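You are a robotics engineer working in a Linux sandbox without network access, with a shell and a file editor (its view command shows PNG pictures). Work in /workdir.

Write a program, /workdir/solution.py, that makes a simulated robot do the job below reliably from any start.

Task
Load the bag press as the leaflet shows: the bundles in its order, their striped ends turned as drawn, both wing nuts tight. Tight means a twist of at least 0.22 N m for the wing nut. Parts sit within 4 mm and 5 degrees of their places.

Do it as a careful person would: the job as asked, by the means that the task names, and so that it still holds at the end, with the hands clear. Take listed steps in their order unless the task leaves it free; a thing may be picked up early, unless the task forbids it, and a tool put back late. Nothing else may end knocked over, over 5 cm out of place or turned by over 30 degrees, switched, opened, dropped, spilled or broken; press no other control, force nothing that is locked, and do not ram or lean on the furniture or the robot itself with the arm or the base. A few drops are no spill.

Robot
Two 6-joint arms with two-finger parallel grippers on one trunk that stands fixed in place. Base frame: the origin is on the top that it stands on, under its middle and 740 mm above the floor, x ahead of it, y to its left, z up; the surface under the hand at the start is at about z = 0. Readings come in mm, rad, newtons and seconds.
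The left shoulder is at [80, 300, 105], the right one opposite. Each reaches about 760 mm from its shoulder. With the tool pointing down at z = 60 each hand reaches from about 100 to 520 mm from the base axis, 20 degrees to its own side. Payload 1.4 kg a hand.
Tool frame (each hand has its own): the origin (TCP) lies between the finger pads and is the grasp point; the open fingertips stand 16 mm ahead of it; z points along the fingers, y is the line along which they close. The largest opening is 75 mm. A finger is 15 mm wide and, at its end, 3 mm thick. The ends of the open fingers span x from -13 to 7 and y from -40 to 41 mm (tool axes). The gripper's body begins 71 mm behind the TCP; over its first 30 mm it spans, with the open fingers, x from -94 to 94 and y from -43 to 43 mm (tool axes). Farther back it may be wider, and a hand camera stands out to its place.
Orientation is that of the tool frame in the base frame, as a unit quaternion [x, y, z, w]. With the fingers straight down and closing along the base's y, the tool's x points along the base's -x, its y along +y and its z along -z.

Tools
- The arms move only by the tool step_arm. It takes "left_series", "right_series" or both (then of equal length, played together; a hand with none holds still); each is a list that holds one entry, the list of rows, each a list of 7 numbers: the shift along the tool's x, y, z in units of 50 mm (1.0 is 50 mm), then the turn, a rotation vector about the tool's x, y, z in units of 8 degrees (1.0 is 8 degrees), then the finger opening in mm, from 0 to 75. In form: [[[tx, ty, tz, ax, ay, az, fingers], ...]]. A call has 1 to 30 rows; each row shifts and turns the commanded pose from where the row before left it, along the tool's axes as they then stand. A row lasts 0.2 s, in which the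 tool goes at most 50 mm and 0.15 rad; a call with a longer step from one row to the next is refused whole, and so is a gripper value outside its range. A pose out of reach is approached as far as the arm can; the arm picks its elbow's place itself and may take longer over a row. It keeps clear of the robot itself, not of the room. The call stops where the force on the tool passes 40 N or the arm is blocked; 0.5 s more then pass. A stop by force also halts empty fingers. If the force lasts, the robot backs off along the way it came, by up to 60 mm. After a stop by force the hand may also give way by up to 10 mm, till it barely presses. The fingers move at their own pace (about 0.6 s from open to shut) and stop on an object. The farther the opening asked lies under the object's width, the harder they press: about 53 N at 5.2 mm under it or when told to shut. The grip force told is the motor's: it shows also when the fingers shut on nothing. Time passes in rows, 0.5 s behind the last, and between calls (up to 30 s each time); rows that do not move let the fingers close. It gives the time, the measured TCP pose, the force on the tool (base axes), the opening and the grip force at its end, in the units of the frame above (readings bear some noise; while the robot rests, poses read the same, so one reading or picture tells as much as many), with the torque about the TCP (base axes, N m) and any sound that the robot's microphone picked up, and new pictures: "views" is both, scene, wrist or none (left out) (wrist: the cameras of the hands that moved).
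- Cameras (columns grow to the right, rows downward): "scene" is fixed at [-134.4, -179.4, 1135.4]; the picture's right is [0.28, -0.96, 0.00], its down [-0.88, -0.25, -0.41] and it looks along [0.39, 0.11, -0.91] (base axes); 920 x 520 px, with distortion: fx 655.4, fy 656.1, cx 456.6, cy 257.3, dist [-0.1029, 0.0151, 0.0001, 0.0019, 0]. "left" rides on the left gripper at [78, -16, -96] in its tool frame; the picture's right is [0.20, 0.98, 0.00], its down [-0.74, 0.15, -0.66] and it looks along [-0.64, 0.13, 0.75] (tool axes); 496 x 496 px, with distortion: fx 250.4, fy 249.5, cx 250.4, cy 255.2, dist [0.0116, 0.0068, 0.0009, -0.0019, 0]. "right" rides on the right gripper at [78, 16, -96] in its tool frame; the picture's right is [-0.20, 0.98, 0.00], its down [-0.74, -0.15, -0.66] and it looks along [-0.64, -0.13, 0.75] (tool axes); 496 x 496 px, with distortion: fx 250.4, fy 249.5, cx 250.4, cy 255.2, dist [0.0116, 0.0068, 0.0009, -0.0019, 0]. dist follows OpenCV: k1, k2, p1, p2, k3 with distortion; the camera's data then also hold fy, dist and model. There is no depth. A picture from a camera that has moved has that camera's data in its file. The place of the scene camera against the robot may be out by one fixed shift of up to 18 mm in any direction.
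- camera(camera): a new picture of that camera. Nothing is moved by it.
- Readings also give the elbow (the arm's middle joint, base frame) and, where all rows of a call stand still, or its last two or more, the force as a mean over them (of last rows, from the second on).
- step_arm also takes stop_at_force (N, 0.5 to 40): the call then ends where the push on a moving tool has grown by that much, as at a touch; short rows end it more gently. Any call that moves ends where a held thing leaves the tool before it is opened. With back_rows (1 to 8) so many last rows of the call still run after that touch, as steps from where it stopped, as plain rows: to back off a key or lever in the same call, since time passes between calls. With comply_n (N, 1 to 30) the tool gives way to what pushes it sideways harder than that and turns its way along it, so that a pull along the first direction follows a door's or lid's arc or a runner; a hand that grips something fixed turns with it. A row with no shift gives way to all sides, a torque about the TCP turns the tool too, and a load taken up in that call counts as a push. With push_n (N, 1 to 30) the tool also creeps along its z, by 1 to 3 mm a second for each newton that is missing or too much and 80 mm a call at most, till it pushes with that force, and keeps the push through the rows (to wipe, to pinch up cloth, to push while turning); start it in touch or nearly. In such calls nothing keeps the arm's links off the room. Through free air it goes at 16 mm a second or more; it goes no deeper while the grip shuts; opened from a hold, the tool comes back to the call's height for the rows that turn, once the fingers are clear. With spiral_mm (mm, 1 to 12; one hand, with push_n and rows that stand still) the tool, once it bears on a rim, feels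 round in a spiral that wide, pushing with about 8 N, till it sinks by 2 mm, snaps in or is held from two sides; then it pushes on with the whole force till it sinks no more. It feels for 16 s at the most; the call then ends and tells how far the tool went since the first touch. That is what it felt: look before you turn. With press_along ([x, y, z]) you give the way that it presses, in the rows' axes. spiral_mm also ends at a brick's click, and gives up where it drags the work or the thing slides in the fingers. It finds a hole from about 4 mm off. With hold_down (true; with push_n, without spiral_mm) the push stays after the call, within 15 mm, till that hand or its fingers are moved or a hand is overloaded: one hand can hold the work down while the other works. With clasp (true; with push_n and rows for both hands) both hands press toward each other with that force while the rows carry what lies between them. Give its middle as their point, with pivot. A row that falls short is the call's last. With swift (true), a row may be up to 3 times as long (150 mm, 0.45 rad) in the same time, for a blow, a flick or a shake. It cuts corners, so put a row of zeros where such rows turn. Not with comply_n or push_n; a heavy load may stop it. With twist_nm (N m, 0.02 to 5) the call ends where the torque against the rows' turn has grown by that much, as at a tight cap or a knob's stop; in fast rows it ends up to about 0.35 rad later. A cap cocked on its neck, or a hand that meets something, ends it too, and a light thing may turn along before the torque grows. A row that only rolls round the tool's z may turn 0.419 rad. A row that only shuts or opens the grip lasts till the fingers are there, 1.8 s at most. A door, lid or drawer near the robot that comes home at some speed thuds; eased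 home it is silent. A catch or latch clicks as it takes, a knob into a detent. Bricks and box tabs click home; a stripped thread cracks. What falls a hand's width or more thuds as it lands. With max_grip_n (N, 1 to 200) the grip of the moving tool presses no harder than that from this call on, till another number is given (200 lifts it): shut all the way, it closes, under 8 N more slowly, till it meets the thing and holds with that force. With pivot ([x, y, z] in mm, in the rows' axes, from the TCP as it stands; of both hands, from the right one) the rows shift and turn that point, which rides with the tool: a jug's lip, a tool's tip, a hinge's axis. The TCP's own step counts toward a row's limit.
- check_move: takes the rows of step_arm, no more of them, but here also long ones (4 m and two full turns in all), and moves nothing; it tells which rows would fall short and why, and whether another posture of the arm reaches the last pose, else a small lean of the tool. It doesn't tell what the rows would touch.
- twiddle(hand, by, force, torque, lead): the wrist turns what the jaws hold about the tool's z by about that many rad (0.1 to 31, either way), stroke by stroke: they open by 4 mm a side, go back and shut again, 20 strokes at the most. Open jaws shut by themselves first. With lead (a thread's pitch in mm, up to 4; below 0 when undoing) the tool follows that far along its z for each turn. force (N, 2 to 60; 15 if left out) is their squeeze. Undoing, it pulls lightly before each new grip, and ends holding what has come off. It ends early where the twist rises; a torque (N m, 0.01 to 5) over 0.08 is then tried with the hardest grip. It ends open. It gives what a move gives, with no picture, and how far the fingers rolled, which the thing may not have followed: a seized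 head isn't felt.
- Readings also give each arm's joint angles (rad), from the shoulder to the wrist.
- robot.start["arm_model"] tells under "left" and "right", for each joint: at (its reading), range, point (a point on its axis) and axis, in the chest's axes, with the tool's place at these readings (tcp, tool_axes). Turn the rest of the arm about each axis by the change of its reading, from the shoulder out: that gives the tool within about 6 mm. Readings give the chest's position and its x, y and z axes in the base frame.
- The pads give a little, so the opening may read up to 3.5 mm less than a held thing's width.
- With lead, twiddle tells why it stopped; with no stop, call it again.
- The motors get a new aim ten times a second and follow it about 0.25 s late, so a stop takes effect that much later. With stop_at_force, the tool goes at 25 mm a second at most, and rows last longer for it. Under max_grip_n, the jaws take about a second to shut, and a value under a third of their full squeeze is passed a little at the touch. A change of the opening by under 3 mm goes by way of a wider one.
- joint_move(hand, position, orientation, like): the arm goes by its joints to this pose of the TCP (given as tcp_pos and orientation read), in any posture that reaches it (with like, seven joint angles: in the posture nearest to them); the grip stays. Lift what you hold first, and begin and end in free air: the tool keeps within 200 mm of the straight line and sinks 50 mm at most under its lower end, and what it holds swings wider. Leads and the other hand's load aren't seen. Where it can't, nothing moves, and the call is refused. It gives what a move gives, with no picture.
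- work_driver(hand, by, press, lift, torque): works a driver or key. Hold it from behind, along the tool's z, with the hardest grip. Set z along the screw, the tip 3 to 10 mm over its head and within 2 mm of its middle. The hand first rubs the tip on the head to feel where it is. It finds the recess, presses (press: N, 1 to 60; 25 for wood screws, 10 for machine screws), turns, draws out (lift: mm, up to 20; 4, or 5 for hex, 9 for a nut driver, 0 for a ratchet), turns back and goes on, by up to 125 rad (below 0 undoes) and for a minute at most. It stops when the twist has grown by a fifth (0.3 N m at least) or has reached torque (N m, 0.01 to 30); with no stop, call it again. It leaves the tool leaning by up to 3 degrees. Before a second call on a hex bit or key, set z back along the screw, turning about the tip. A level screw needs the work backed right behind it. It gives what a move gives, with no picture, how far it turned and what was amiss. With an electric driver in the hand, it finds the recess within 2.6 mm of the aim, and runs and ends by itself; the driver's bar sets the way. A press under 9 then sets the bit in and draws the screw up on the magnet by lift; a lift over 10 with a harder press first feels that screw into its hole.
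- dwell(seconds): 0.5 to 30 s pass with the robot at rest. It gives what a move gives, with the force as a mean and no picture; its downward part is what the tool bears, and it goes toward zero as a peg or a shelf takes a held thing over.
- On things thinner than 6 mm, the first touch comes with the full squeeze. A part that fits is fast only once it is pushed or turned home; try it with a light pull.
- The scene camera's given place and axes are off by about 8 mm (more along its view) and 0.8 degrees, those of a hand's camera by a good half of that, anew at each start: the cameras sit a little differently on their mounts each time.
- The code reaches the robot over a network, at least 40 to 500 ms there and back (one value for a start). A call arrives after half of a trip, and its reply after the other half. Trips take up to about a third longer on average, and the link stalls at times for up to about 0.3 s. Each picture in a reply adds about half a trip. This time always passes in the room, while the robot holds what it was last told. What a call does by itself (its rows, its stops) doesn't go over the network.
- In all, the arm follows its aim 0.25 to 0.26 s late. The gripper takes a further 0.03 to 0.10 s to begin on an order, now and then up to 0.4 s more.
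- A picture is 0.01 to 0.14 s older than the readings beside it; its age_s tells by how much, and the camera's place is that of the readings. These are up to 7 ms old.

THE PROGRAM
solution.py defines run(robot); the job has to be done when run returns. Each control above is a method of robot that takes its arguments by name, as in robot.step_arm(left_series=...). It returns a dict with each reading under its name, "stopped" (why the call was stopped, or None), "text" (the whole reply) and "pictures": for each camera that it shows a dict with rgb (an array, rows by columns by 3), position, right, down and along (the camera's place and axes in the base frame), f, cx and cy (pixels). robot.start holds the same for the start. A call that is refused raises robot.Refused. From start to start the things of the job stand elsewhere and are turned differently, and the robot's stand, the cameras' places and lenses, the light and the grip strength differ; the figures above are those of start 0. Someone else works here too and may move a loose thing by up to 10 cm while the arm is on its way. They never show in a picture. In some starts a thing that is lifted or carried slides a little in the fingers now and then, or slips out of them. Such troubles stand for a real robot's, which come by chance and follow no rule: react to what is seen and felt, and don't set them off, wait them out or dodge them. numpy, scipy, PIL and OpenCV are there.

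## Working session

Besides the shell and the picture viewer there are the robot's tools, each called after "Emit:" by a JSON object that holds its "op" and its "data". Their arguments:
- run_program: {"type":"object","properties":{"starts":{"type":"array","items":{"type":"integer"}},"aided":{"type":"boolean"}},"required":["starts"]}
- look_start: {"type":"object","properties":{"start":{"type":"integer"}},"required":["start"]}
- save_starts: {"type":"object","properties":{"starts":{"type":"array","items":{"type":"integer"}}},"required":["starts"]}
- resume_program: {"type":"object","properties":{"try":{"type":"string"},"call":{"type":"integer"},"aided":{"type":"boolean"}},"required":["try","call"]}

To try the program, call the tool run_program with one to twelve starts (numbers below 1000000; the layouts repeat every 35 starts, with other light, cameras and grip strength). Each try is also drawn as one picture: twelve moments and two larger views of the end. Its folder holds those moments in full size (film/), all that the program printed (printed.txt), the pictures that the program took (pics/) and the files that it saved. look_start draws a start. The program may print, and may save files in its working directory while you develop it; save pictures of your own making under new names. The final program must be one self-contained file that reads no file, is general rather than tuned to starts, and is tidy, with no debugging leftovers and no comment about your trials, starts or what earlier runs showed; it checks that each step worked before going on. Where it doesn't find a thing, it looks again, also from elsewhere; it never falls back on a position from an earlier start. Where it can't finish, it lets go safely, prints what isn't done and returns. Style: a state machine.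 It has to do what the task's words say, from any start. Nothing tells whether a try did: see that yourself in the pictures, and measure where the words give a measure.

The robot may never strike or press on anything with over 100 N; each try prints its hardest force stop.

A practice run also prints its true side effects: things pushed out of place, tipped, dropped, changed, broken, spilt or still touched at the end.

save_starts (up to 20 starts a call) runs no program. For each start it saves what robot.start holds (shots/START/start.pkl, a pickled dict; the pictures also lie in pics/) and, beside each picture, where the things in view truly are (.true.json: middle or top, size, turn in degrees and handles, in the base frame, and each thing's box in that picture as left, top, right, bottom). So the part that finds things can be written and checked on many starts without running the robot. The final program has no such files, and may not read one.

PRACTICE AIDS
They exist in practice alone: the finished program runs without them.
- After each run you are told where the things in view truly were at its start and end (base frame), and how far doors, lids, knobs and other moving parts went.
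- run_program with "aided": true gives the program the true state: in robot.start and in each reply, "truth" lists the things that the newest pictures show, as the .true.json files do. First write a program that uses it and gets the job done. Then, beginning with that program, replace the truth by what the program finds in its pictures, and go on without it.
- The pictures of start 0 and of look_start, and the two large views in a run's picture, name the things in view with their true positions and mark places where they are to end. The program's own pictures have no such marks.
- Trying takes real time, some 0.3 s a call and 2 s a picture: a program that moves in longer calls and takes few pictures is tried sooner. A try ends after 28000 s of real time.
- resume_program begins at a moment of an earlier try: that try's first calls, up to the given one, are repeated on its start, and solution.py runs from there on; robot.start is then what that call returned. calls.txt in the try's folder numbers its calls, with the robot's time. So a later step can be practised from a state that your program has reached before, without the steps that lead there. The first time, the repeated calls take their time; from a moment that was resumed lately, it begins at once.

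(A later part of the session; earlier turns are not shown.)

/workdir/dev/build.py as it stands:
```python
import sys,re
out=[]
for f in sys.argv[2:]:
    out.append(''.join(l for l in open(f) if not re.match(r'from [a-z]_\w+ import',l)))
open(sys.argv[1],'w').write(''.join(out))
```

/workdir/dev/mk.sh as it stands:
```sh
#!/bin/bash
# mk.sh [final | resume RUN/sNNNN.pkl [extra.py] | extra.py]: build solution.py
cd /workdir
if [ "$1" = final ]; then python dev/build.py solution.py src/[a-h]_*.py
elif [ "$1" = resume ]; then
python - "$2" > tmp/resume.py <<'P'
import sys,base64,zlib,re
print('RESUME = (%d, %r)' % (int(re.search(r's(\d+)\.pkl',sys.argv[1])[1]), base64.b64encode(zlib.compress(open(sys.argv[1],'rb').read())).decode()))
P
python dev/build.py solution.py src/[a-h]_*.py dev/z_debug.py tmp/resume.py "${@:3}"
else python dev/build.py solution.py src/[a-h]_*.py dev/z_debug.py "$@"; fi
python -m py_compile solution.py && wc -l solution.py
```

```bash
cd /workdir && ls && wc -l src/*.py && bash dev/mk.sh && wc -l solution.py
```

```text
__pycache__
dev
pics
runs
shots
solution.py
src
start0
tmp
  110 src/a_geometry.py
   98 src/b_kinematics.py
  189 src/c_shapes.py
   82 src/d_pictures.py
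  283 src/e_world.py
  250 src/f_planning.py
  117 src/g_arms.py
  526 src/h_job.py
 1655 total
1745 solution.py
1745 solution.py
```

```bash
cd /workdir && cat src/h_job.py
```

```text
from g_arms import *
# ------------------------------------------------------------------------------------------
# The job, as a state machine: each state is a method that returns the next state.
# ------------------------------------------------------------------------------------------

SURVEY_POINTS = [(330, 60), (330, 220), (450, 120), (380, 420), (330, -80), (200, 100), (180, 420)]
DRAWN_BANDS = np.array([(-51., 227.), (152., 234.), (-51., 153.)])
HOPS = np.vstack([[0, 0], circle(1.2, n=6), circle(2.2, n=10)])
TIGHT_READING, MOST_SETBACKS = 0.65, 8
ON_STACK, IN_FINGERS = np.array([1, 1, 0.3, 0.003, 0.003, 0.01]), np.array([1.5, 1.5, 0.4, 0.01, 0.015, 0.02])
NUDGED = np.array([2, 2, 0, 0, 0, 0.02])
SLIDE = np.array([1, 0.2, 0.5, 0.003, 0.01, 0.003])


def read_panel(world, shot, near):
    """The colour of the bundle drawn about at near, and whether its stripe is on the right; None if that is not plain."""
    def points(middles, along, across):
        places = middles[:, None] + grid(along, across) @ [[1, -0.165], [0.4, 1]]
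        return apply(inv(world.camera(shot)) @ world.leaflet.pose, on_leaflet(places))

    def ink(middles, along, across=(-1, 1)):
        return np.log(shot.colour(shot.project(points(middles, along, across))) + 4)

    middles = near + grid(*[np.arange(-22, 23)] * 2)
    paper = ink(middles, np.outer((1, -1), (8, 10, 12, 14)).ravel()).mean(1)
    flank = ink(middles, np.outer((1, -1), (9, 13, 17, 21)).ravel(), [-6.5]).mean(1) - paper
    band = ink(middles, (-3, 0, 3)).mean(1) - paper
    best = (np.ptp(band, axis=1) - flank.mean(1)).argmax()
    middle, band = middles[[best]], band[best] - band[best].mean()
    hues = np.array([(red, 0, blue) for red, blue, _ in (TONES[colour][0] for colour in COLOURS)])
    match = unit(hues - hues.mean(1, keepdims=True)) @ band
    left, right = (np.percentile((ink(middle, sign * np.arange(15, 23))[0] - paper[best]) @ unit(band), 85) for sign in (-1, 1))
    if (flank[best].mean() < -0.5 and match.max() > 0.15 and max(left, right) > 0.04 + 2 * abs(min(left, right))
            and not world.hidden(shot, points(middle, np.arange(-24, 25, 4), [0])[0]).any()):
        return COLOURS[match.argmax()], right > left
    return None


class Step:
    """One part to be fitted: its name and its seat in the press's frame, whose x runs to the right."""

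    def __init__(self, name, seat):
        self.name, self.seat = name, seat

    def __str__(self):
        x = self.seat[0, 3]
        return f'fit the {"right " if x > 0 else "left " if x < 0 else ""}{self.name}'


class Job:
    def __init__(self, robot):
        self.robot, self.world = robot, World()
        self.note(robot.start)
        self.arms = {side: Arm(self, side) for side in SIDES}
        self.arm = self.arms['left']
        self.steps = self.part = self.carry = self.origin = self.last_seen = self.attempt = self.offset = None
        self.axis = self.tilt = self.yaw = self.yaw_start = self.yaw_end = None
        self.shots, self.viewed, self.balked, self.to_tighten = [], [], [], []
        self.setbacks = self.trips = self.strokes = 0

    def run(self):
        state = self.begin
        while state:
            try:
                state = state()
            except (Setback, self.robot.Refused) as trouble:
                print(f'Setback in {state.__name__}: {trouble}')
                self.setbacks += 1
                state = self.recover if self.setbacks <= MOST_SETBACKS else self.give_up

    # What several states need.

    def note(self, reply):
        self.reply = reply
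        self.world.follow({side: read_joints(reply, side) for side in SIDES})
        return reply

    @property
    def seat(self):
        return self.world.press.pose @ self.steps[0].seat

    def spaces(self, without=None):
        return {side: Space(self.world, side, without, self.balked) for side in SIDES}

    def park(self, side):
        if sweep(self.arms[side].joints - PARKED[side]) > 25:
            self.arms[side].travel(PARKED[side])

    def use(self, side):
        self.park(other(side))
        self.arm = self.arms[side]

    def shoot(self, camera):
        return Shot(self.robot.camera(camera=camera)['pictures'][camera], camera, self.reply)

    def look(self, thing, scene=False):
        """Learn from new pictures.  Returns whether they show the thing where it is expected."""
        world, shots = self.world, [self.shoot(camera) for camera in [self.arm.side] + ['scene'] * scene]
        loose = [part for part in world.parts if not (part.hand or part.fitted or part.pose is None)]
        for part in loose:
            world.doubt(part, 0.1 * NUDGED)
        sightings = [world.see(shot) for shot in shots]
        shown = {part: any(sighting[part].confirmed for sighting in sightings) for part in world.things}
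        for part in loose:
            if not shown[part] and (part is thing or any(sighting[part].refuted for sighting in sightings)):
                world.doubt(part, 2 * NUDGED)
                shown[part] = any(world.see(shot, [part])[part].confirmed for shot in shots)
                if not shown[part]:
                    part.lose()
                    world.find(shots, part)
        return shown[thing]

    def peer_at(self, point, distances, merit, sides=SIDES):
        """A hand's picture of point, from a new view that merit(tools, sights) rates well; None if there is none."""
        options = []
        for side in sides:
            space = Space(self.world, side)
            q = space.views(point, distances)
            novelty = np.min([np.full(len(q), 500.)] + [norm(q - old) * 300 for owner, old in self.viewed if owner == side], 0)
            merits = novelty + merit(space.model.tool(q), unit(point - space.model.camera(q)[:, :3, 3]))
            options += [(value, side, posture) for value, posture in zip(merits, q) if value > 0]
        if not options:
            return None
        _, side, posture = max(options, key=lambda option: option[0])
        self.viewed.append((side, posture))
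        self.use(side)
        self.arm.grip(OPEN)
        self.arm.travel(posture)
        return self.shoot(side)

    def is_bare(self, points):
        """Which points of the table some picture has shown empty."""
        bare = np.zeros(points.shape[:-1], bool)
        for shot in self.shots:
            seen = apply(inv(self.world.camera(shot)), points)
            bare |= shot.shows(seen) & (shot.tone(shot.project(seen)) == TONE['table'])
        return bare

    def find_missing(self, shots):
        for thing in self.world.things:
            if thing.pose is None:
                self.world.find(shots, thing)
        self.note(self.reply)

    # Getting to know the table and the leaflet.

    def begin(self):
        """Lift both hands and swing them aside."""
        for side, arm in self.arms.items():
            arm.swing(np.r_[arm.joints[0], PARKED[side][1:]], PARKED[side])
        return self.survey

    def survey(self):
        """Find the things, and learn each arm's errors from pictures taken high over the table."""
        def high_up(tools, sights):
            return np.where((tools[:, 2, 3] > 240) & (tools[:, 0, 3] < 400), -400 * sights[:, 2], -np.inf)

        world = self.world = World()
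        self.shots, self.viewed = [self.shoot('scene')], []
        self.find_missing(self.shots)
        votes = dict.fromkeys(world.things, 0)
        for side, sign in zip(SIDES, (1, -1)):
            shots = [shot for x, y in SURVEY_POINTS if (shot := self.peer_at(np.array([x, sign * y, 0.]), (380, 430, 480), high_up, [side]))]
            self.park(side)
            world.find_mount(shots)
            sightings = [item for shot in shots for item in world.see(shot).items() if item[1].length > 20]
            for thing, sighting in sightings:
                votes[thing] += sighting.confirmed - sighting.refuted
            if sum(sighting.confirmed for _, sighting in sightings) < max(10, 0.6 * len(sightings)):
                raise Setback(f'the {side} camera does not agree with the rest')
            self.shots += shots
        for thing in world.things:
            if votes[thing] < 0:
                thing.pose = None
        self.find_missing(self.shots)
        if world.press.pose is None or world.leaflet.pose is None:
            raise Setback('the press or the leaflet is not in sight')
        if world.press.pose[:2, 1] @ world.press.pose[:2, 3] < 0:
            world.turn_round(world.press)
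        return self.calibrate

    def calibrate(self):
        """Learn each arm's errors more closely, in postures like those of the work."""
        def low_down(tools, sights):
            return np.where(tools[:, 2, 3] > 100, -500 * tools[:, 2, 2] - 300, -np.inf)

        for side in reversed(SIDES):
            own = sorted((part.pose[:3, 3] for part in self.world.parts if part.pose is not None),
                         key=lambda point: norm(point - apply(FOOT[side], [350, 0, 0])))
            for point in [*own[:2], *apply(self.world.press.pose, [(x, 0, PRESS_TOP) for x in (-ROD_X, 0, ROD_X)])]:
                if shot := self.peer_at(point, (220, 270, 320), low_down, [side]):
                    self.world.see(shot)
                    self.find_missing([shot])
                    self.shots.append(shot)
        return self.read_leaflet

    def read_leaflet(self):
        """Read off the order of the bundles and the side of each stripe, and list the steps."""
        leaflet, layers = self.world.leaflet, []
        facing = leaflet.pose[:3, :3] @ [np.sin(60 * DEG), 0, -np.cos(60 * DEG)]
        for band in DRAWN_BANDS:
            for _ in range(4):
                shot = self.peer_at(apply(leaflet.pose, on_leaflet(band)), (230, 280, 330),
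                                    lambda tools, sights: 1500 * (sights @ facing - 0.5))
                if shot and (reading := read_panel(self.world, shot, band)):
                    layers.append(reading)
                    break
        if sorted(colour for colour, _ in layers) != sorted(COLOURS):
            raise Setback('the leaflet cannot be made out')
        print('The leaflet shows:', ', '.join(f'{colour} striped to the {SIDES[int(right)]}' for colour, right in layers))
        self.steps, z = [], PRESS_TOP
        for (colour, right), cover in zip(layers, ('board', 'board', 'beam')):
            self.steps += [Step(f'{colour} bundle', flat(0, 0, 0 if right else np.pi, z)), Step(cover, shift(z=z + HEIGHT['bundle']))]
            z += HEIGHT['bundle'] + HEIGHT[cover]
        for kind, z in (('sleeve', z), ('washer', z + HEIGHT['sleeve']), ('nut', NUT_START)):
            self.steps += [Step(kind, shift(x, 0, z)) for x in pair(ROD_X)]
        return self.next_step

    def search(self):
        """Look for the missing parts: from above with the arms out of the way, then from elsewhere with the hands."""
        for side in (self.arm.side, other(self.arm.side)):
            self.park(side)
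        self.find_missing([self.shoot('scene')])
        points = [np.array([x, sign * y, 0.]) for x, y in SURVEY_POINTS for sign in (1, -1)]
        near = self.seat[:3, 3] if self.last_seen is None else self.last_seen
        for point in sorted([near * [1, 1, 0]] * 2 + points, key=lambda point: norm(point - near)):
            if self.candidates():
                return self.plan
            shot = self.peer_at(point, (250, 330), lambda tools, sights: -600 * sights[:, 2])
            if shot:
                self.world.see(shot)
                self.find_missing([shot])
        if not self.candidates():
            self.setbacks += 2
            raise Setback(f'the {self.steps[0].name} is not to be found')
        return self.plan

    # Bringing a part to its seat.

    def candidates(self):
        """The parts that could serve for the present step, the nearest first."""
        parts = [part for part in self.world.parts if str(part) == self.steps[0].name and not part.fitted and part.pose is not None]
        return sorted(parts, key=lambda part: norm(part.pose[:2, 3] - self.seat[:2, 3]))

    def next_step(self):
        self.setbacks, self.balked, self.viewed = 0, [], []
        self.part = self.last_seen = None
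        self.trips = 0
        return self.plan if self.steps else self.reach_nut if self.to_tighten else self.finish

    def plan(self):
        """Choose the part, the hand and the hold, with a free way there and on to the goal."""
        if not self.candidates():
            return self.search
        self.trips += 1
        if self.trips > 8:
            self.trips = 4
            raise Setback(f'the {self.steps[0].name} does not stay in its place')
        for part in self.candidates():
            for _ in range(5):
                spaces = self.spaces(part)
                carry = plan_carry(spaces, part, self.seat, self.is_bare)
                if carry is None:
                    break
                space, width = spaces[carry.side], span(part.kind, carry.hold)
                start, goal = space.model.joints(np.array([shift(z=HOVER) @ part.pose, carry.at(carry.top)]) @ carry.hold)
                part.hold = carry.hold
                if space.route(start, goal, width, part) is not None:
                    self.part, self.carry, self.last_seen = part, carry, part.pose[:3, 3]
                    return self.approach
                self.balked.append((carry.side, start))
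        self.balked = []
        raise Setback(f'no hand can fetch the {self.steps[0].name}')

    def approach(self):
        """Hover over the part and make sure that it still lies where it was seen."""
        part, carry, planned = self.part, self.carry, self.part.pose
        self.use(carry.side)
        self.arm.grip(span(part.kind, carry.hold) + SPARE)
        self.attempt = self.arm.model.joints(shift(z=HOVER) @ planned @ carry.hold)
        self.arm.travel(self.attempt)
        return self.descend if self.all_as_it_was(scene=part.long) else self.plan

    def all_as_it_was(self, scene=False):
        """Look whether the part, and what lies about it, is still where the plan had it."""
        part = self.part
        before = {thing: thing.pose for thing in self.world.parts
                  if thing.pose is not None and norm(thing.pose[:3, 3] - part.pose[:3, 3]) < 250}
        self.world.doubt(part, NUDGED * [1, 1, 1, 1, 1, 1 if part.long else 4])
        self.look(part, scene)
        return all(thing.pose is not None and norm(thing.pose[:3, 3] - was[:3, 3]) < 5 for thing, was in before.items()) and (
            part.round or gap(part.pose, before[part])[1] < 3 * DEG)

    def descend(self):
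        """Bring the fingertips down to just over the part, then beside it, looking each time."""
        arm, part, hold = self.arm, self.part, self.carry.hold
        over = HEIGHT[part.kind] - TIP_HEIGHT[part.kind] + 5
        hover = arm.tool
        arm.line(shift(z=over + 8) @ part.pose @ hold, shift(z=over) @ part.pose @ hold)
        if self.all_as_it_was():
            goal = part.pose @ hold
            arm.creep(shift(z=[over, over / 2, 3, 0]) @ goal, within=1.2)
            if gap(arm.tool, goal)[0] > 3:
                raise Setback('the hand does not get down to the part')
            if self.all_as_it_was():
                return self.take
        arm.line(shift(z=hover[2, 3] - arm.tool[2, 3]) @ arm.tool)
        return self.plan

    def take(self):
        """Shut the fingers on the part and lift it."""
        arm, part, goal = self.arm, self.part, self.part.pose @ self.carry.hold
        arm.grip(0)
        if not -5 < arm.reading('gripper_width') - span(part.kind, self.carry.hold) < 2:
            raise Setback('the fingers missed the part')
        self.origin = part.pose
        self.world.place(part, part.pose, IN_FINGERS * [1, 1, 1, 1, 1, 8 if part.kind == 'nut' else 1], arm.side)
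        arm.line(shift(z=HOVER) @ goal)
        self.look(part, scene=part.long)
        return self.bring

    def bring(self):
        """Carry the part to over its goal, as it now lies in the fingers, and look whether it has slid."""
        arm, part = self.arm, self.part
        if self.carry.final:
            (_, carry), = ways_to_seat(Space(self.world, arm.side), part.kind, self.seat, part.hold[None])
            self.carry = carry or Carry(arm.side, part.hold, self.origin, final=False)
        arm.travel(arm.model.joints(self.carry.at(self.carry.top) @ part.hold))
        self.world.doubt(part, SLIDE)
        self.look(part, scene=part.long)
        self.offset = np.eye(4)
        return self.thread if self.carry.final and part.kind != 'bundle' else self.lower

    def thread(self):
        """Feel the part onto the rods: where it stands on their tops, lift it and try a little aside."""
        arm, part = self.arm, self.part
        holes = [(x, 0, 0) for x in pair(ROD_X * (part.long))]
        for hop in HOPS * (1.6 if part.long else 1):
            self.offset = shift(*hop)
            tools = self.offset @ self.carry.at([ENTRY, ROD_TOP + 4, ROD_TOP + 2.5, ROD_TOP + 1]) @ part.hold
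            arm.line(tools[0], step=5)
            arm.creep(tools)
            arm.shove(shift(z=np.linspace(0, ROD_TOP - 6 - part.pose[2, 3], 5)[[1, 2, 3, 4, 4]]))
            if part.long:
                self.world.doubt(part, SLIDE * [0.3, 1, 1, 1, 2, 1])
                self.look(part, scene=True)
            if apply(part.pose, holes)[:, 2].max() < ROD_TOP - 2.2:
                return self.start_nut if part.kind == 'nut' else self.lower
        raise Setback(f'the {part} does not go onto the rods')

    def lower(self):
        """Bring the part down onto what is to bear it."""
        arm, part, carry = self.arm, self.part, self.carry
        z = carry.goal[2, 3]
        if part.pose[2, 3] > z + 10:
            arm.line(*self.offset @ carry.at(np.linspace(min(part.pose[2, 3], carry.top), z + 8, 6)[1:]) @ part.hold, step=12)
        if part.kind == 'bundle':
            self.world.doubt(part, SLIDE)
            self.look(part, scene=True)
            arm.creep(carry.at(z + np.array([8, 5, 2, -0.5])) @ part.hold)
        else:
            arm.shove(shift(z=np.linspace(0, z - 1 - part.pose[2, 3], 5)[[1, 2, 3, 4, 4]]))
        if abs(part.pose[2, 3] - z) > 3:
            raise Setback(f'the {part} does not come to rest at its height')
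        return self.release

    def release(self):
        """Let go, rise, and see that the part lies as it should."""
        arm, part, carry = self.arm, self.part, self.carry
        hold, z = part.hold, carry.goal[2, 3]
        self.world.place(part, flat(*part.pose[:2, 3], yaw_of(part.pose), z), ON_STACK)
        arm.grip(span(part.kind, hold) + SPARE)
        part.fitted = carry.final
        arm.line(*self.offset @ carry.at(np.linspace(z, min(carry.top, z + 90), 5)[1:]) @ hold, step=25)
        self.look(part, scene=part.long)
        if not carry.final:
            return self.plan
        shift_off, turn_off = gap(part.pose, carry.goal)
        if part.kind == 'bundle' and (shift_off > 2.5 or turn_off > 3 * DEG):
            part.fitted = False
            return self.plan
        self.steps.pop(0)
        return self.next_step

    # The nuts.

    def start_nut(self):
        """Give the nut its first turn with the hand that brought it."""
        nut = self.part
        self.axis = self.seat[:2, 3]
        angles = -np.arange(1, 21) * 6 * DEG
        space = Space(self.world, self.arm.side)
        free = space.rate(self.screwing(angles) @ self.arm.tool, shift(z=[0, 10]), span('nut', nut.hold) + SPARE, 'stack') > 0
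        count = np.argmin(np.r_[free, False])
        if count:
            self.arm.shove(self.screwing(angles[:count]), twist_nm=0.35)
        self.let_go_of_nut(span('nut', nut.hold) + SPARE)
        nut.fitted = True
        self.arm.line(shift(z=12) @ self.arm.tool)
        self.steps.pop(0)
        self.to_tighten = [nut] + self.to_tighten + [nut] * len(self.to_tighten)
        return self.next_step

    def screwing(self, angles):
        """The motions of the nut along its thread."""
        return flat(*self.axis, angles, LEAD * angles / (2 * np.pi)) @ shift(*-self.axis)

    def let_go_of_nut(self, opening):
        nut = self.part
        self.world.place(nut, flat(*self.axis, yaw_of(nut.pose), np.clip(nut.pose[2, 3], NUT_HOME, NUT_START)), ON_STACK * [0.3, 0.3, 1, 1, 1, 15])
        self.arm.grip(opening)

    def nut_grasp(self, yaws):
        """The tool round the nut at yaws: low on the hub, or higher on the wings' tips where these lie across."""
        across = abs(wrap(yaws - yaw_of(self.part.pose), np.pi)) > 45 * DEG
        return flat(*self.axis, yaws, self.part.pose[2, 3]) @ grasp(np.where(across, WING_TIPS, HUB_TIPS), self.tilt + 0 * yaws)

    def reach_nut(self):
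        """Bring the hand that turns the nut best down round it, open."""
        nut = self.part = self.to_tighten[0]
        rods = apply(self.world.press.pose, [(x, 0, 0) for x in pair(ROD_X)])[:, :2]
        self.axis = rods[norm(rods - nut.pose[:2, 3]).argmin()]
        strokes = plan_strokes(self.spaces(nut), nut)
        if strokes is None:
            self.balked = []
            raise Setback('no hand can turn the nut')
        side, self.tilt, self.yaw_end, self.yaw_start = strokes
        self.use(side)
        self.arm.grip(AROUND_WINGS)
        self.yaw = (self.yaw_start + self.yaw_end) / 2
        tool = self.nut_grasp(np.array(self.yaw))
        self.attempt = self.arm.model.joints(shift(z=12) @ tool)
        self.arm.travel(self.attempt)
        self.arm.line(tool, step=6)
        self.strokes = 0
        return self.regrip

    def regrip(self):
        """See how the wings stand, swing back as far as a grip on the hub or on the wings' tips allows, and shut."""
        arm, nut = self.arm, self.part
        self.strokes += 1
        if self.strokes > 70:
            raise Setback('the nut does not come tight')
        self.look(nut)
        yaws = np.arange(self.yaw_start, self.yaw_end, -DEG)
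        askew = abs(wrap(yaws - yaw_of(nut.pose), np.pi))
        yaw = yaws[((askew < 20 * DEG) | (askew > 83 * DEG)).argmax()]
        tools = self.nut_grasp(np.linspace(self.yaw, yaw, int(abs(yaw - self.yaw) / 0.125) + 2)[1:])
        arm.relax()
        arm.run(arm.model.joints(tools))
        arm.relax()
        self.yaw = yaw
        arm.grip(0)
        if not -6 < arm.reading('gripper_width') - span('nut', inv(nut.pose) @ tools[-1]) < 3:
            self.world.doubt(nut, [0, 0, 0, 0, 0, 0.4])
            raise Setback('the fingers missed the nut')
        self.world.place(nut, nut.pose, ON_STACK, arm.side)
        return self.stroke

    def turn_nut(self, angles, **options):
        before = self.arm.tool
        reply = self.arm.shove(self.screwing(angles), **options)
        self.yaw += yaw_of(self.arm.tool @ inv(before))
        return reply

    def stroke(self):
        """Turn the nut clockwise as far as the arm reaches, or till the twist rises."""
        rows = int((self.yaw - self.yaw_end) / (6 * DEG)) + 1
        if self.turn_nut(np.linspace(0, self.yaw_end - self.yaw, rows + 1)[1:], twist_nm=0.35)['stopped']:
            return self.tighten
        self.let_go_of_nut(AROUND_WINGS)
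        return self.regrip

    def tighten(self):
        """Go on in small steps till the twist is well over what is asked, and let go without turning back."""
        arm, nut = self.arm, self.part
        while arm.reading('ft_torque')[2] < TIGHT_READING and self.yaw > self.yaw_end:
            self.turn_nut(np.array([-1, -2, -2]) * DEG)
        tight = arm.reading('ft_torque')[2] >= TIGHT_READING
        self.let_go_of_nut(AROUND_WINGS)
        if not tight:
            return self.regrip
        self.look(nut)
        if nut.pose[2, 3] > NUT_HOME + 2:
            raise Setback('the nut sticks before it is down')
        arm.line(shift(z=15) @ arm.tool)
        self.to_tighten.pop(0)
        return self.next_step

    # Trouble and the end.

    def recover(self):
        """Get clear, work out where the part is, and take up the step again."""
        arm, part = self.arm, self.part
        if self.steps is None:
            return self.begin
        if not self.steps and part:
            if part.hand:
                self.let_go_of_nut(AROUND_WINGS)
            arm.rise(25)
            return self.reach_nut
        if arm.load and abs(arm.reading('gripper_width') - span(part.kind, part.hold)) < 6:
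            arm.rise(self.carry.top - part.pose[2, 3])
            return self.bring
        if arm.load:
            self.last_seen = part.pose[:3, 3]
            part.lose()
        arm.grip(max(arm.opening, arm.reading('gripper_width') + SPARE if part is None else WIDTH[part.kind] + SPARE))
        arm.rise(HOVER)
        if part and not part.fitted:
            part.lose()
        return self.search

    def give_up(self):
        print('Not done:', ', '.join([*map(str, self.steps or []), 'tighten the nuts']))
        return None

    def finish(self):
        for side in (self.arm.side, other(self.arm.side)):
            self.park(side)
        print('The press is loaded and both nuts are tight.')
        return None


def run(robot):
    Job(robot).run()
```

Emit:
{"op": "run_program", "data": {"starts": [1,2,3,4,6,20], "aided": true}}

```text
start 1: the program ran to its end; ended at 1211 s after 765 calls; force stops 0; side effects: none; picture: runs/030_start1/film.png
truly, at the start (base frame, mm): orange bundle middle [256.0, 361.0, 10.0], turned -2.0 degrees; press board middle [370.0, -182.0, 5.0], turned -3.0 degrees; purple bundle middle [282.0, 274.0, 10.0], turned -9.0 degrees; press board middle [355.0, -262.0, 5.0], turned 0.0 degrees; pink bundle middle [265.0, 510.0, 10.0], turned 6.0 degrees; top beam middle [352.0, -446.0, 9.0], turned 64.0 degrees; spacer sleeve middle [443.0, -10.0, 15.0], turned 102.0 degrees; spacer sleeve middle [416.0, 119.0, 15.0], turned 103.0 degrees; thick washer middle [242.0, 172.0, 4.0], turned -7.0 degrees; thick washer middle [133.0, 41.0, 4.0], turned -72.0 degrees; wing nut middle [172.0, 151.0, 13.0], turned -136.0 degrees; wing nut middle [196.0, -75.0, 13.0], turned -19.0 degrees; leaflet middle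 [615.0, 88.0, 133.0], turned -95.0 degrees; blotting paper ream middle [650.0, 490.0, 15.0], turned -88.0 degrees
truly, at the end (base frame, mm): orange bundle middle [330.0, 50.0, 40.0], turned -90.0 degrees; press board middle [330.0, 50.0, 54.0], turned 90.0 degrees; purple bundle middle [329.0, 50.0, 68.0], turned 91.0 degrees; press board middle [331.0, 50.0, 82.0], turned 90.0 degrees; pink bundle middle [331.0, 51.0, 97.0], turned -90.0 degrees; top beam middle [331.0, 50.0, 116.0], turned 90.0 degrees; spacer sleeve middle [330.0, -66.0, 139.0], turned 71.0 degrees; spacer sleeve middle [331.0, 166.0, 140.0], turned 142.0 degrees; thick washer middle [331.0, -65.0, 158.0], turned -61.0 degrees; thick washer middle [331.0, 165.0, 159.0], turned -30.0 degrees; wing nut middle [330.0, 165.0, 176.0], turned 176.0 degrees; wing nut middle [330.0, -65.0, 175.0], turned -46.0 degrees
The leaflet shows: orange striped to the right, purple striped to the left, pink striped to the right
Setback in reach_nut: there is no free way
The press is loaded and both nuts are tight.
t 1211.2 cpu 43

start 2: the program ran to its end; ended at 402 s after 265 calls; force stops 9, the hardest at 59 N; side effects: pr board0 is still touched; picture: runs/030_start2/film.png
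truly, at the start (base frame, mm): orange bundle middle [346.0, 320.0, 10.0], turned -11.0 degrees; press board middle [218.0, -192.0, 5.0], turned 173.0 degrees; purple bundle middle [309.0, 216.0, 10.0], turned 4.0 degrees; press board middle [455.0, -294.0, 5.0], turned 7.0 degrees; pink bundle middle [330.0, 470.0, 10.0], turned -12.0 degrees; top beam middle [283.0, -445.0, 9.0], turned 29.0 degrees; spacer sleeve middle [476.0, 231.0, 15.0], turned 154.0 degrees; spacer sleeve middle [386.0, -52.0, 15.0], turned 147.0 degrees; thick washer middle [430.0, 148.0, 4.0], turned 82.0 degrees; thick washer middle [148.0, -74.0, 4.0], turned 29.0 degrees; wing nut middle [472.0, -19.0, 13.0], turned -107.0 degrees; wing nut middle [228.0, 102.0, 13.0], turned -82.0 degrees; blotting paper ream middle [650.0, 440.0, 15.0], turned -88.0 degrees; leaflet middle [616.0, 4.0, 133.0], turned -91.0 degrees
truly, at the end (base frame, mm): orange bundle middle [328.0, 0.0, 40.0], turned -90.0 degrees; press board middle [327.0, 0.0, 167.0], turned -92.0 degrees; purple bundle middle [309.0, 216.0, 10.0], turned 4.0 degrees; press board middle [455.0, -294.0, 5.0], turned 7.0 degrees; pink bundle middle [330.0, 470.0, 10.0], turned -12.0 degrees; top beam middle [283.0, -445.0, 9.0], turned 29.0 degrees; spacer sleeve middle [476.0, 231.0, 15.0], turned 154.0 degrees; spacer sleeve middle [386.0, -52.0, 15.0], turned 147.0 degrees; thick washer middle [430.0, 148.0, 4.0], turned 82.0 degrees; thick washer middle [148.0, -74.0, 4.0], turned 29.0 degrees; wing nut middle [472.0, -19.0, 13.0], turned -107.0 degrees; wing nut middle [228.0, 102.0, 13.0], turned -82.0 degrees; leaflet middle [616.0, 4.0, 133.0], turned -91.0 degrees
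The leaflet shows: orange striped to the right, purple striped to the left, pink striped to the right
Setback in lower: stopped in row 7 (right hand): the force on the tool passed its limit at 57 N (the readings are from after the stop); the commanded pose is now the measured one
Setback in lower: stopped in row 6 (right hand): the force on the tool passed its limit at 57 N (the readings are from after the stop); the commanded pose is now the measured one
Setback in lower: stopped in row 7 (right hand): the force on the tool passed its limit at 56 N (the readings are from after the stop); the commanded pose is now the measured one
Setback in lower: stopped in row 7 (right hand): the force on the tool passed its limit at 52 N (the readings are from after the stop); the commanded pose is now the measured one
Setback in lower: stopped in row 7 (right hand): the force on the tool passed its limit at 57 N (the readings are from after the stop); the commanded pose is now the measured one
Setback in lower: stopped in row 6 (right hand): the force on the tool passed its limit at 59 N (the readings are from after the stop); the commanded pose is now the measured one
Setback in lower: stopped in row 6 (right hand): the force on the tool passed its limit at 52 N (the readings are from after the stop); the commanded pose is now the measured one
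Setback in lower: stopped in row 7 (right hand): the force on the tool passed its limit at 56 N (the readings are from after the stop); the commanded pose is now the measured one
Setback in lower: stopped in row 6 (right hand): the force on the tool passed its limit at 59 N (the readings are from after the stop); the commanded pose is now the measured one
Not done: fit the board, fit the purple bundle, fit the board, fit the pink bundle, fit the beam, fit the left sleeve, fit the right sleeve, fit the left washer, fit the right washer, fit the left nut, fit the right nut, tighten the nuts
t 402.2 cpu 18

start 3: the program ran to its end; ended at 127 s after 54 calls; force stops 0; side effects: none; picture: runs/030_start3/film.png
truly, at the start (base frame, mm): orange bundle middle [415.0, 293.0, 10.0], turned -27.0 degrees; press board middle [311.0, -174.0, 5.0], turned 1.0 degrees; purple bundle middle [223.0, 242.0, 10.0], turned -121.0 degrees; press board middle [407.0, -280.0, 5.0], turned -174.0 degrees; pink bundle middle [413.0, 481.0, 10.0], turned -132.0 degrees; top beam middle [493.0, -422.0, 9.0], turned -11.0 degrees; spacer sleeve middle [387.0, 79.0, 15.0], turned 32.0 degrees; spacer sleeve middle [245.0, 11.0, 15.0], turned -144.0 degrees; thick washer middle [138.0, 46.0, 4.0], turned -40.0 degrees; thick washer middle [208.0, -79.0, 4.0], turned -26.0 degrees; wing nut middle [424.0, 135.0, 13.0], turned 33.0 degrees; wing nut middle [446.0, 53.0, 13.0], turned 31.0 degrees; blotting paper ream middle [650.0, 490.0, 15.0], turned -88.0 degrees; leaflet middle [606.0, -9.0, 133.0], turned -91.0 degrees
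truly, at the end (base frame, mm): orange bundle middle [415.0, 293.0, 10.0], turned -27.0 degrees; press board middle [311.0, -174.0, 5.0], turned 1.0 degrees; purple bundle middle [223.0, 242.0, 10.0], turned -121.0 degrees; press board middle [407.0, -280.0, 5.0], turned -174.0 degrees; pink bundle middle [413.0, 481.0, 10.0], turned -132.0 degrees; top beam middle [493.0, -422.0, 9.0], turned -11.0 degrees; spacer sleeve middle [387.0, 79.0, 15.0], turned 32.0 degrees; spacer sleeve middle [245.0, 11.0, 15.0], turned -144.0 degrees; thick washer middle [138.0, 46.0, 4.0], turned -40.0 degrees; thick washer middle [208.0, -79.0, 4.0], turned -26.0 degrees; wing nut middle [424.0, 135.0, 13.0], turned 33.0 degrees; wing nut middle [446.0, 53.0, 13.0], turned 31.0 degrees
Setback in survey: the left camera does not agree with the rest
Setback in survey: the left camera does not agree with the rest
Setback in survey: the left camera does not agree with the rest
Setback in survey: the left camera does not agree with the rest
Setback in survey: the left camera does not agree with the rest
Setback in survey: the left camera does not agree with the rest
Setback in survey: the left camera does not agree with the rest
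Setback in survey: the left camera does not agree with the rest
Setback in survey: the left camera does not agree with the rest
Not done: tighten the nuts
t 126.7 cpu 23

start 4: the program ran to its end; ended at 637 s after 424 calls; force stops 0; side effects: none; picture: runs/030_start4/film.png
truly, at the start (base frame, mm): orange bundle middle [311.0, 312.0, 10.0], turned 8.0 degrees; press board middle [31.0, -172.0, 5.0], turned 176.0 degrees; purple bundle middle [237.0, 213.0, 10.0], turned -2.0 degrees; press board middle [380.0, -318.0, 5.0], turned 7.0 degrees; pink bundle middle [215.0, 474.0, 10.0], turned -109.0 degrees; top beam middle [266.0, -496.0, 9.0], turned -43.0 degrees; spacer sleeve middle [115.0, 67.0, 15.0], turned -55.0 degrees; spacer sleeve middle [358.0, 96.0, 15.0], turned 83.0 degrees; thick washer middle [29.0, 178.0, 4.0], turned -42.0 degrees; thick washer middle [358.0, 13.0, 4.0], turned 175.0 degrees; wing nut middle [51.0, 79.0, 13.0], turned -106.0 degrees; wing nut middle [346.0, -52.0, 13.0], turned -66.0 degrees; blotting paper ream middle [550.0, 440.0, 15.0], turned -88.0 degrees; leaflet middle [501.0, -46.0, 133.0], turned -90.0 degrees
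truly, at the end (base frame, mm): orange bundle middle [228.0, 0.0, 40.0], turned -90.0 degrees; press board middle [231.0, 1.0, 54.0], turned 90.0 degrees; purple bundle middle [230.0, 0.0, 69.0], turned 90.0 degrees; press board middle [231.0, -1.0, 83.0], turned 90.0 degrees; pink bundle middle [242.0, -16.0, 98.0], turned -96.0 degrees; top beam middle [82.0, 19.0, 9.0], turned 83.0 degrees; spacer sleeve middle [151.0, 132.0, 15.0], turned 94.0 degrees; spacer sleeve middle [358.0, 96.0, 15.0], turned 83.0 degrees; thick washer middle [29.0, 178.0, 4.0], turned -42.0 degrees; thick washer middle [358.0, 13.0, 4.0], turned 175.0 degrees; wing nut middle [51.0, 79.0, 13.0], turned -106.0 degrees; wing nut middle [346.0, -52.0, 13.0], turned -66.0 degrees
The leaflet shows: orange striped to the right, purple striped to the left, pink striped to the right
Setback in thread: the arm fell short
Setback in lower: the arm fell short
Setback in recover: the arm fell short
Setback in lower: the arm fell short
Setback in bring: stopped in row 5 (right hand): the held thing left the tool; the commanded pose is now the measured one
Setback in plan: no hand can fetch the beam
Setback in plan: no hand can fetch the beam
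Setback in plan: no hand can fetch the beam
Setback in plan: no hand can fetch the beam
Not done: fit the beam, fit the left sleeve, fit the right sleeve, fit the left washer, fit the right washer, fit the left nut, fit the right nut, tighten the nuts
t 636.2 cpu 36

start 6: the program ran to its end; ended at 134 s after 55 calls; force stops 0; side effects: none; picture: runs/030_start6/film.png
truly, at the start (base frame, mm): orange bundle middle [463.0, 472.0, 10.0], turned -67.0 degrees; press board middle [250.0, -75.0, 5.0], turned -41.0 degrees; purple bundle middle [574.0, 152.0, 10.0], turned 33.0 degrees; press board middle [186.0, -127.0, 5.0], turned -45.0 degrees; pink bundle middle [639.0, 335.0, 10.0], turned -68.0 degrees; top beam middle [156.0, -208.0, 9.0], turned 136.0 degrees; spacer sleeve middle [162.0, 90.0, 15.0], turned 154.0 degrees; spacer sleeve middle [494.0, 330.0, 15.0], turned 133.0 degrees; thick washer middle [455.0, 57.0, 4.0], turned 179.0 degrees; thick washer middle [333.0, 306.0, 4.0], turned -86.0 degrees; wing nut middle [507.0, 14.0, 13.0], turned -13.0 degrees; wing nut middle [397.0, -49.0, 13.0], turned -156.0 degrees; leaflet middle [618.0, -102.0, 133.0], turned -134.0 degrees
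truly, at the end (base frame, mm): orange bundle middle [463.0, 472.0, 10.0], turned -67.0 degrees; press board middle [250.0, -75.0, 5.0], turned -41.0 degrees; purple bundle middle [574.0, 152.0, 10.0], turned 33.0 degrees; press board middle [186.0, -127.0, 5.0], turned -45.0 degrees; pink bundle middle [639.0, 335.0, 10.0], turned -68.0 degrees; top beam middle [156.0, -208.0, 9.0], turned 136.0 degrees; spacer sleeve middle [162.0, 90.0, 15.0], turned 154.0 degrees; spacer sleeve middle [494.0, 330.0, 15.0], turned 133.0 degrees; thick washer middle [455.0, 57.0, 4.0], turned 179.0 degrees; thick washer middle [333.0, 306.0, 4.0], turned -86.0 degrees; wing nut middle [507.0, 14.0, 13.0], turned -13.0 degrees; wing nut middle [397.0, -49.0, 13.0], turned -156.0 degrees
Setback in survey: the left camera does not agree with the rest
Setback in survey: the left camera does not agree with the rest
Setback in survey: the left camera does not agree with the rest
Setback in survey: the left camera does not agree with the rest
Setback in survey: the left camera does not agree with the rest
Setback in survey: the left camera does not agree with the rest
Setback in survey: the left camera does not agree with the rest
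Setback in survey: the left camera does not agree with the rest
Setback in survey: the left camera does not agree with the rest
Not done: tighten the nuts
t 134.4 cpu 23

start 20: the program ran to its end; ended at 712 s after 533 calls; force stops 0; side effects: none; picture: runs/030_start20/film.png
truly, at the start (base frame, mm): orange bundle middle [273.0, 380.0, 10.0], turned -15.0 degrees; press board middle [253.0, -132.0, 5.0], turned -2.0 degrees; purple bundle middle [468.0, 245.0, 10.0], turned 59.0 degrees; press board middle [418.0, -234.0, 5.0], turned 179.0 degrees; pink bundle middle [275.0, 565.0, 10.0], turned 163.0 degrees; top beam middle [354.0, -352.0, 9.0], turned 166.0 degrees; spacer sleeve middle [424.0, 19.0, 15.0], turned 89.0 degrees; spacer sleeve middle [429.0, 64.0, 15.0], turned -48.0 degrees; thick washer middle [105.0, 132.0, 4.0], turned 89.0 degrees; thick washer middle [170.0, 55.0, 4.0], turned 154.0 degrees; wing nut middle [483.0, -8.0, 13.0], turned -104.0 degrees; wing nut middle [501.0, -126.0, 13.0], turned 77.0 degrees; leaflet middle [653.0, 108.0, 133.0], turned -89.0 degrees; blotting paper ream middle [650.0, 540.0, 15.0], turned -88.0 degrees
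truly, at the end (base frame, mm): orange bundle middle [330.0, 95.0, 40.0], turned -89.0 degrees; press board middle [329.0, 101.0, 54.0], turned -90.0 degrees; purple bundle middle [330.0, 101.0, 69.0], turned 90.0 degrees; press board middle [330.0, 101.0, 83.0], turned -90.0 degrees; pink bundle middle [330.0, 99.0, 98.0], turned -90.0 degrees; top beam middle [331.0, 100.0, 117.0], turned -90.0 degrees; spacer sleeve middle [329.0, -14.0, 141.0], turned 130.0 degrees; spacer sleeve middle [329.0, 215.0, 141.0], turned 19.0 degrees; thick washer middle [329.0, -15.0, 160.0], turned 29.0 degrees; thick washer middle [330.0, 214.0, 160.0], turned -132.0 degrees; wing nut middle [330.0, 215.0, 184.0], turned -88.0 degrees; wing nut middle [501.0, -126.0, 13.0], turned 77.0 degrees; leaflet middle [653.0, 108.0, 133.0], turned -89.0 degrees
The leaflet shows: orange striped to the right, purple striped to the left, pink striped to the right
Setback in approach: there is no free way
Setback in search: there is no free way
Setback in search: there is no free way
Setback in search: there is no free way
Setback in search: there is no free way
Setback in search: there is no free way
Setback in search: there is no free way
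Setback in search: there is no free way
Setback in search: there is no free way
Not done: fit the right nut, tighten the nuts
t 711.8 cpu 33
```

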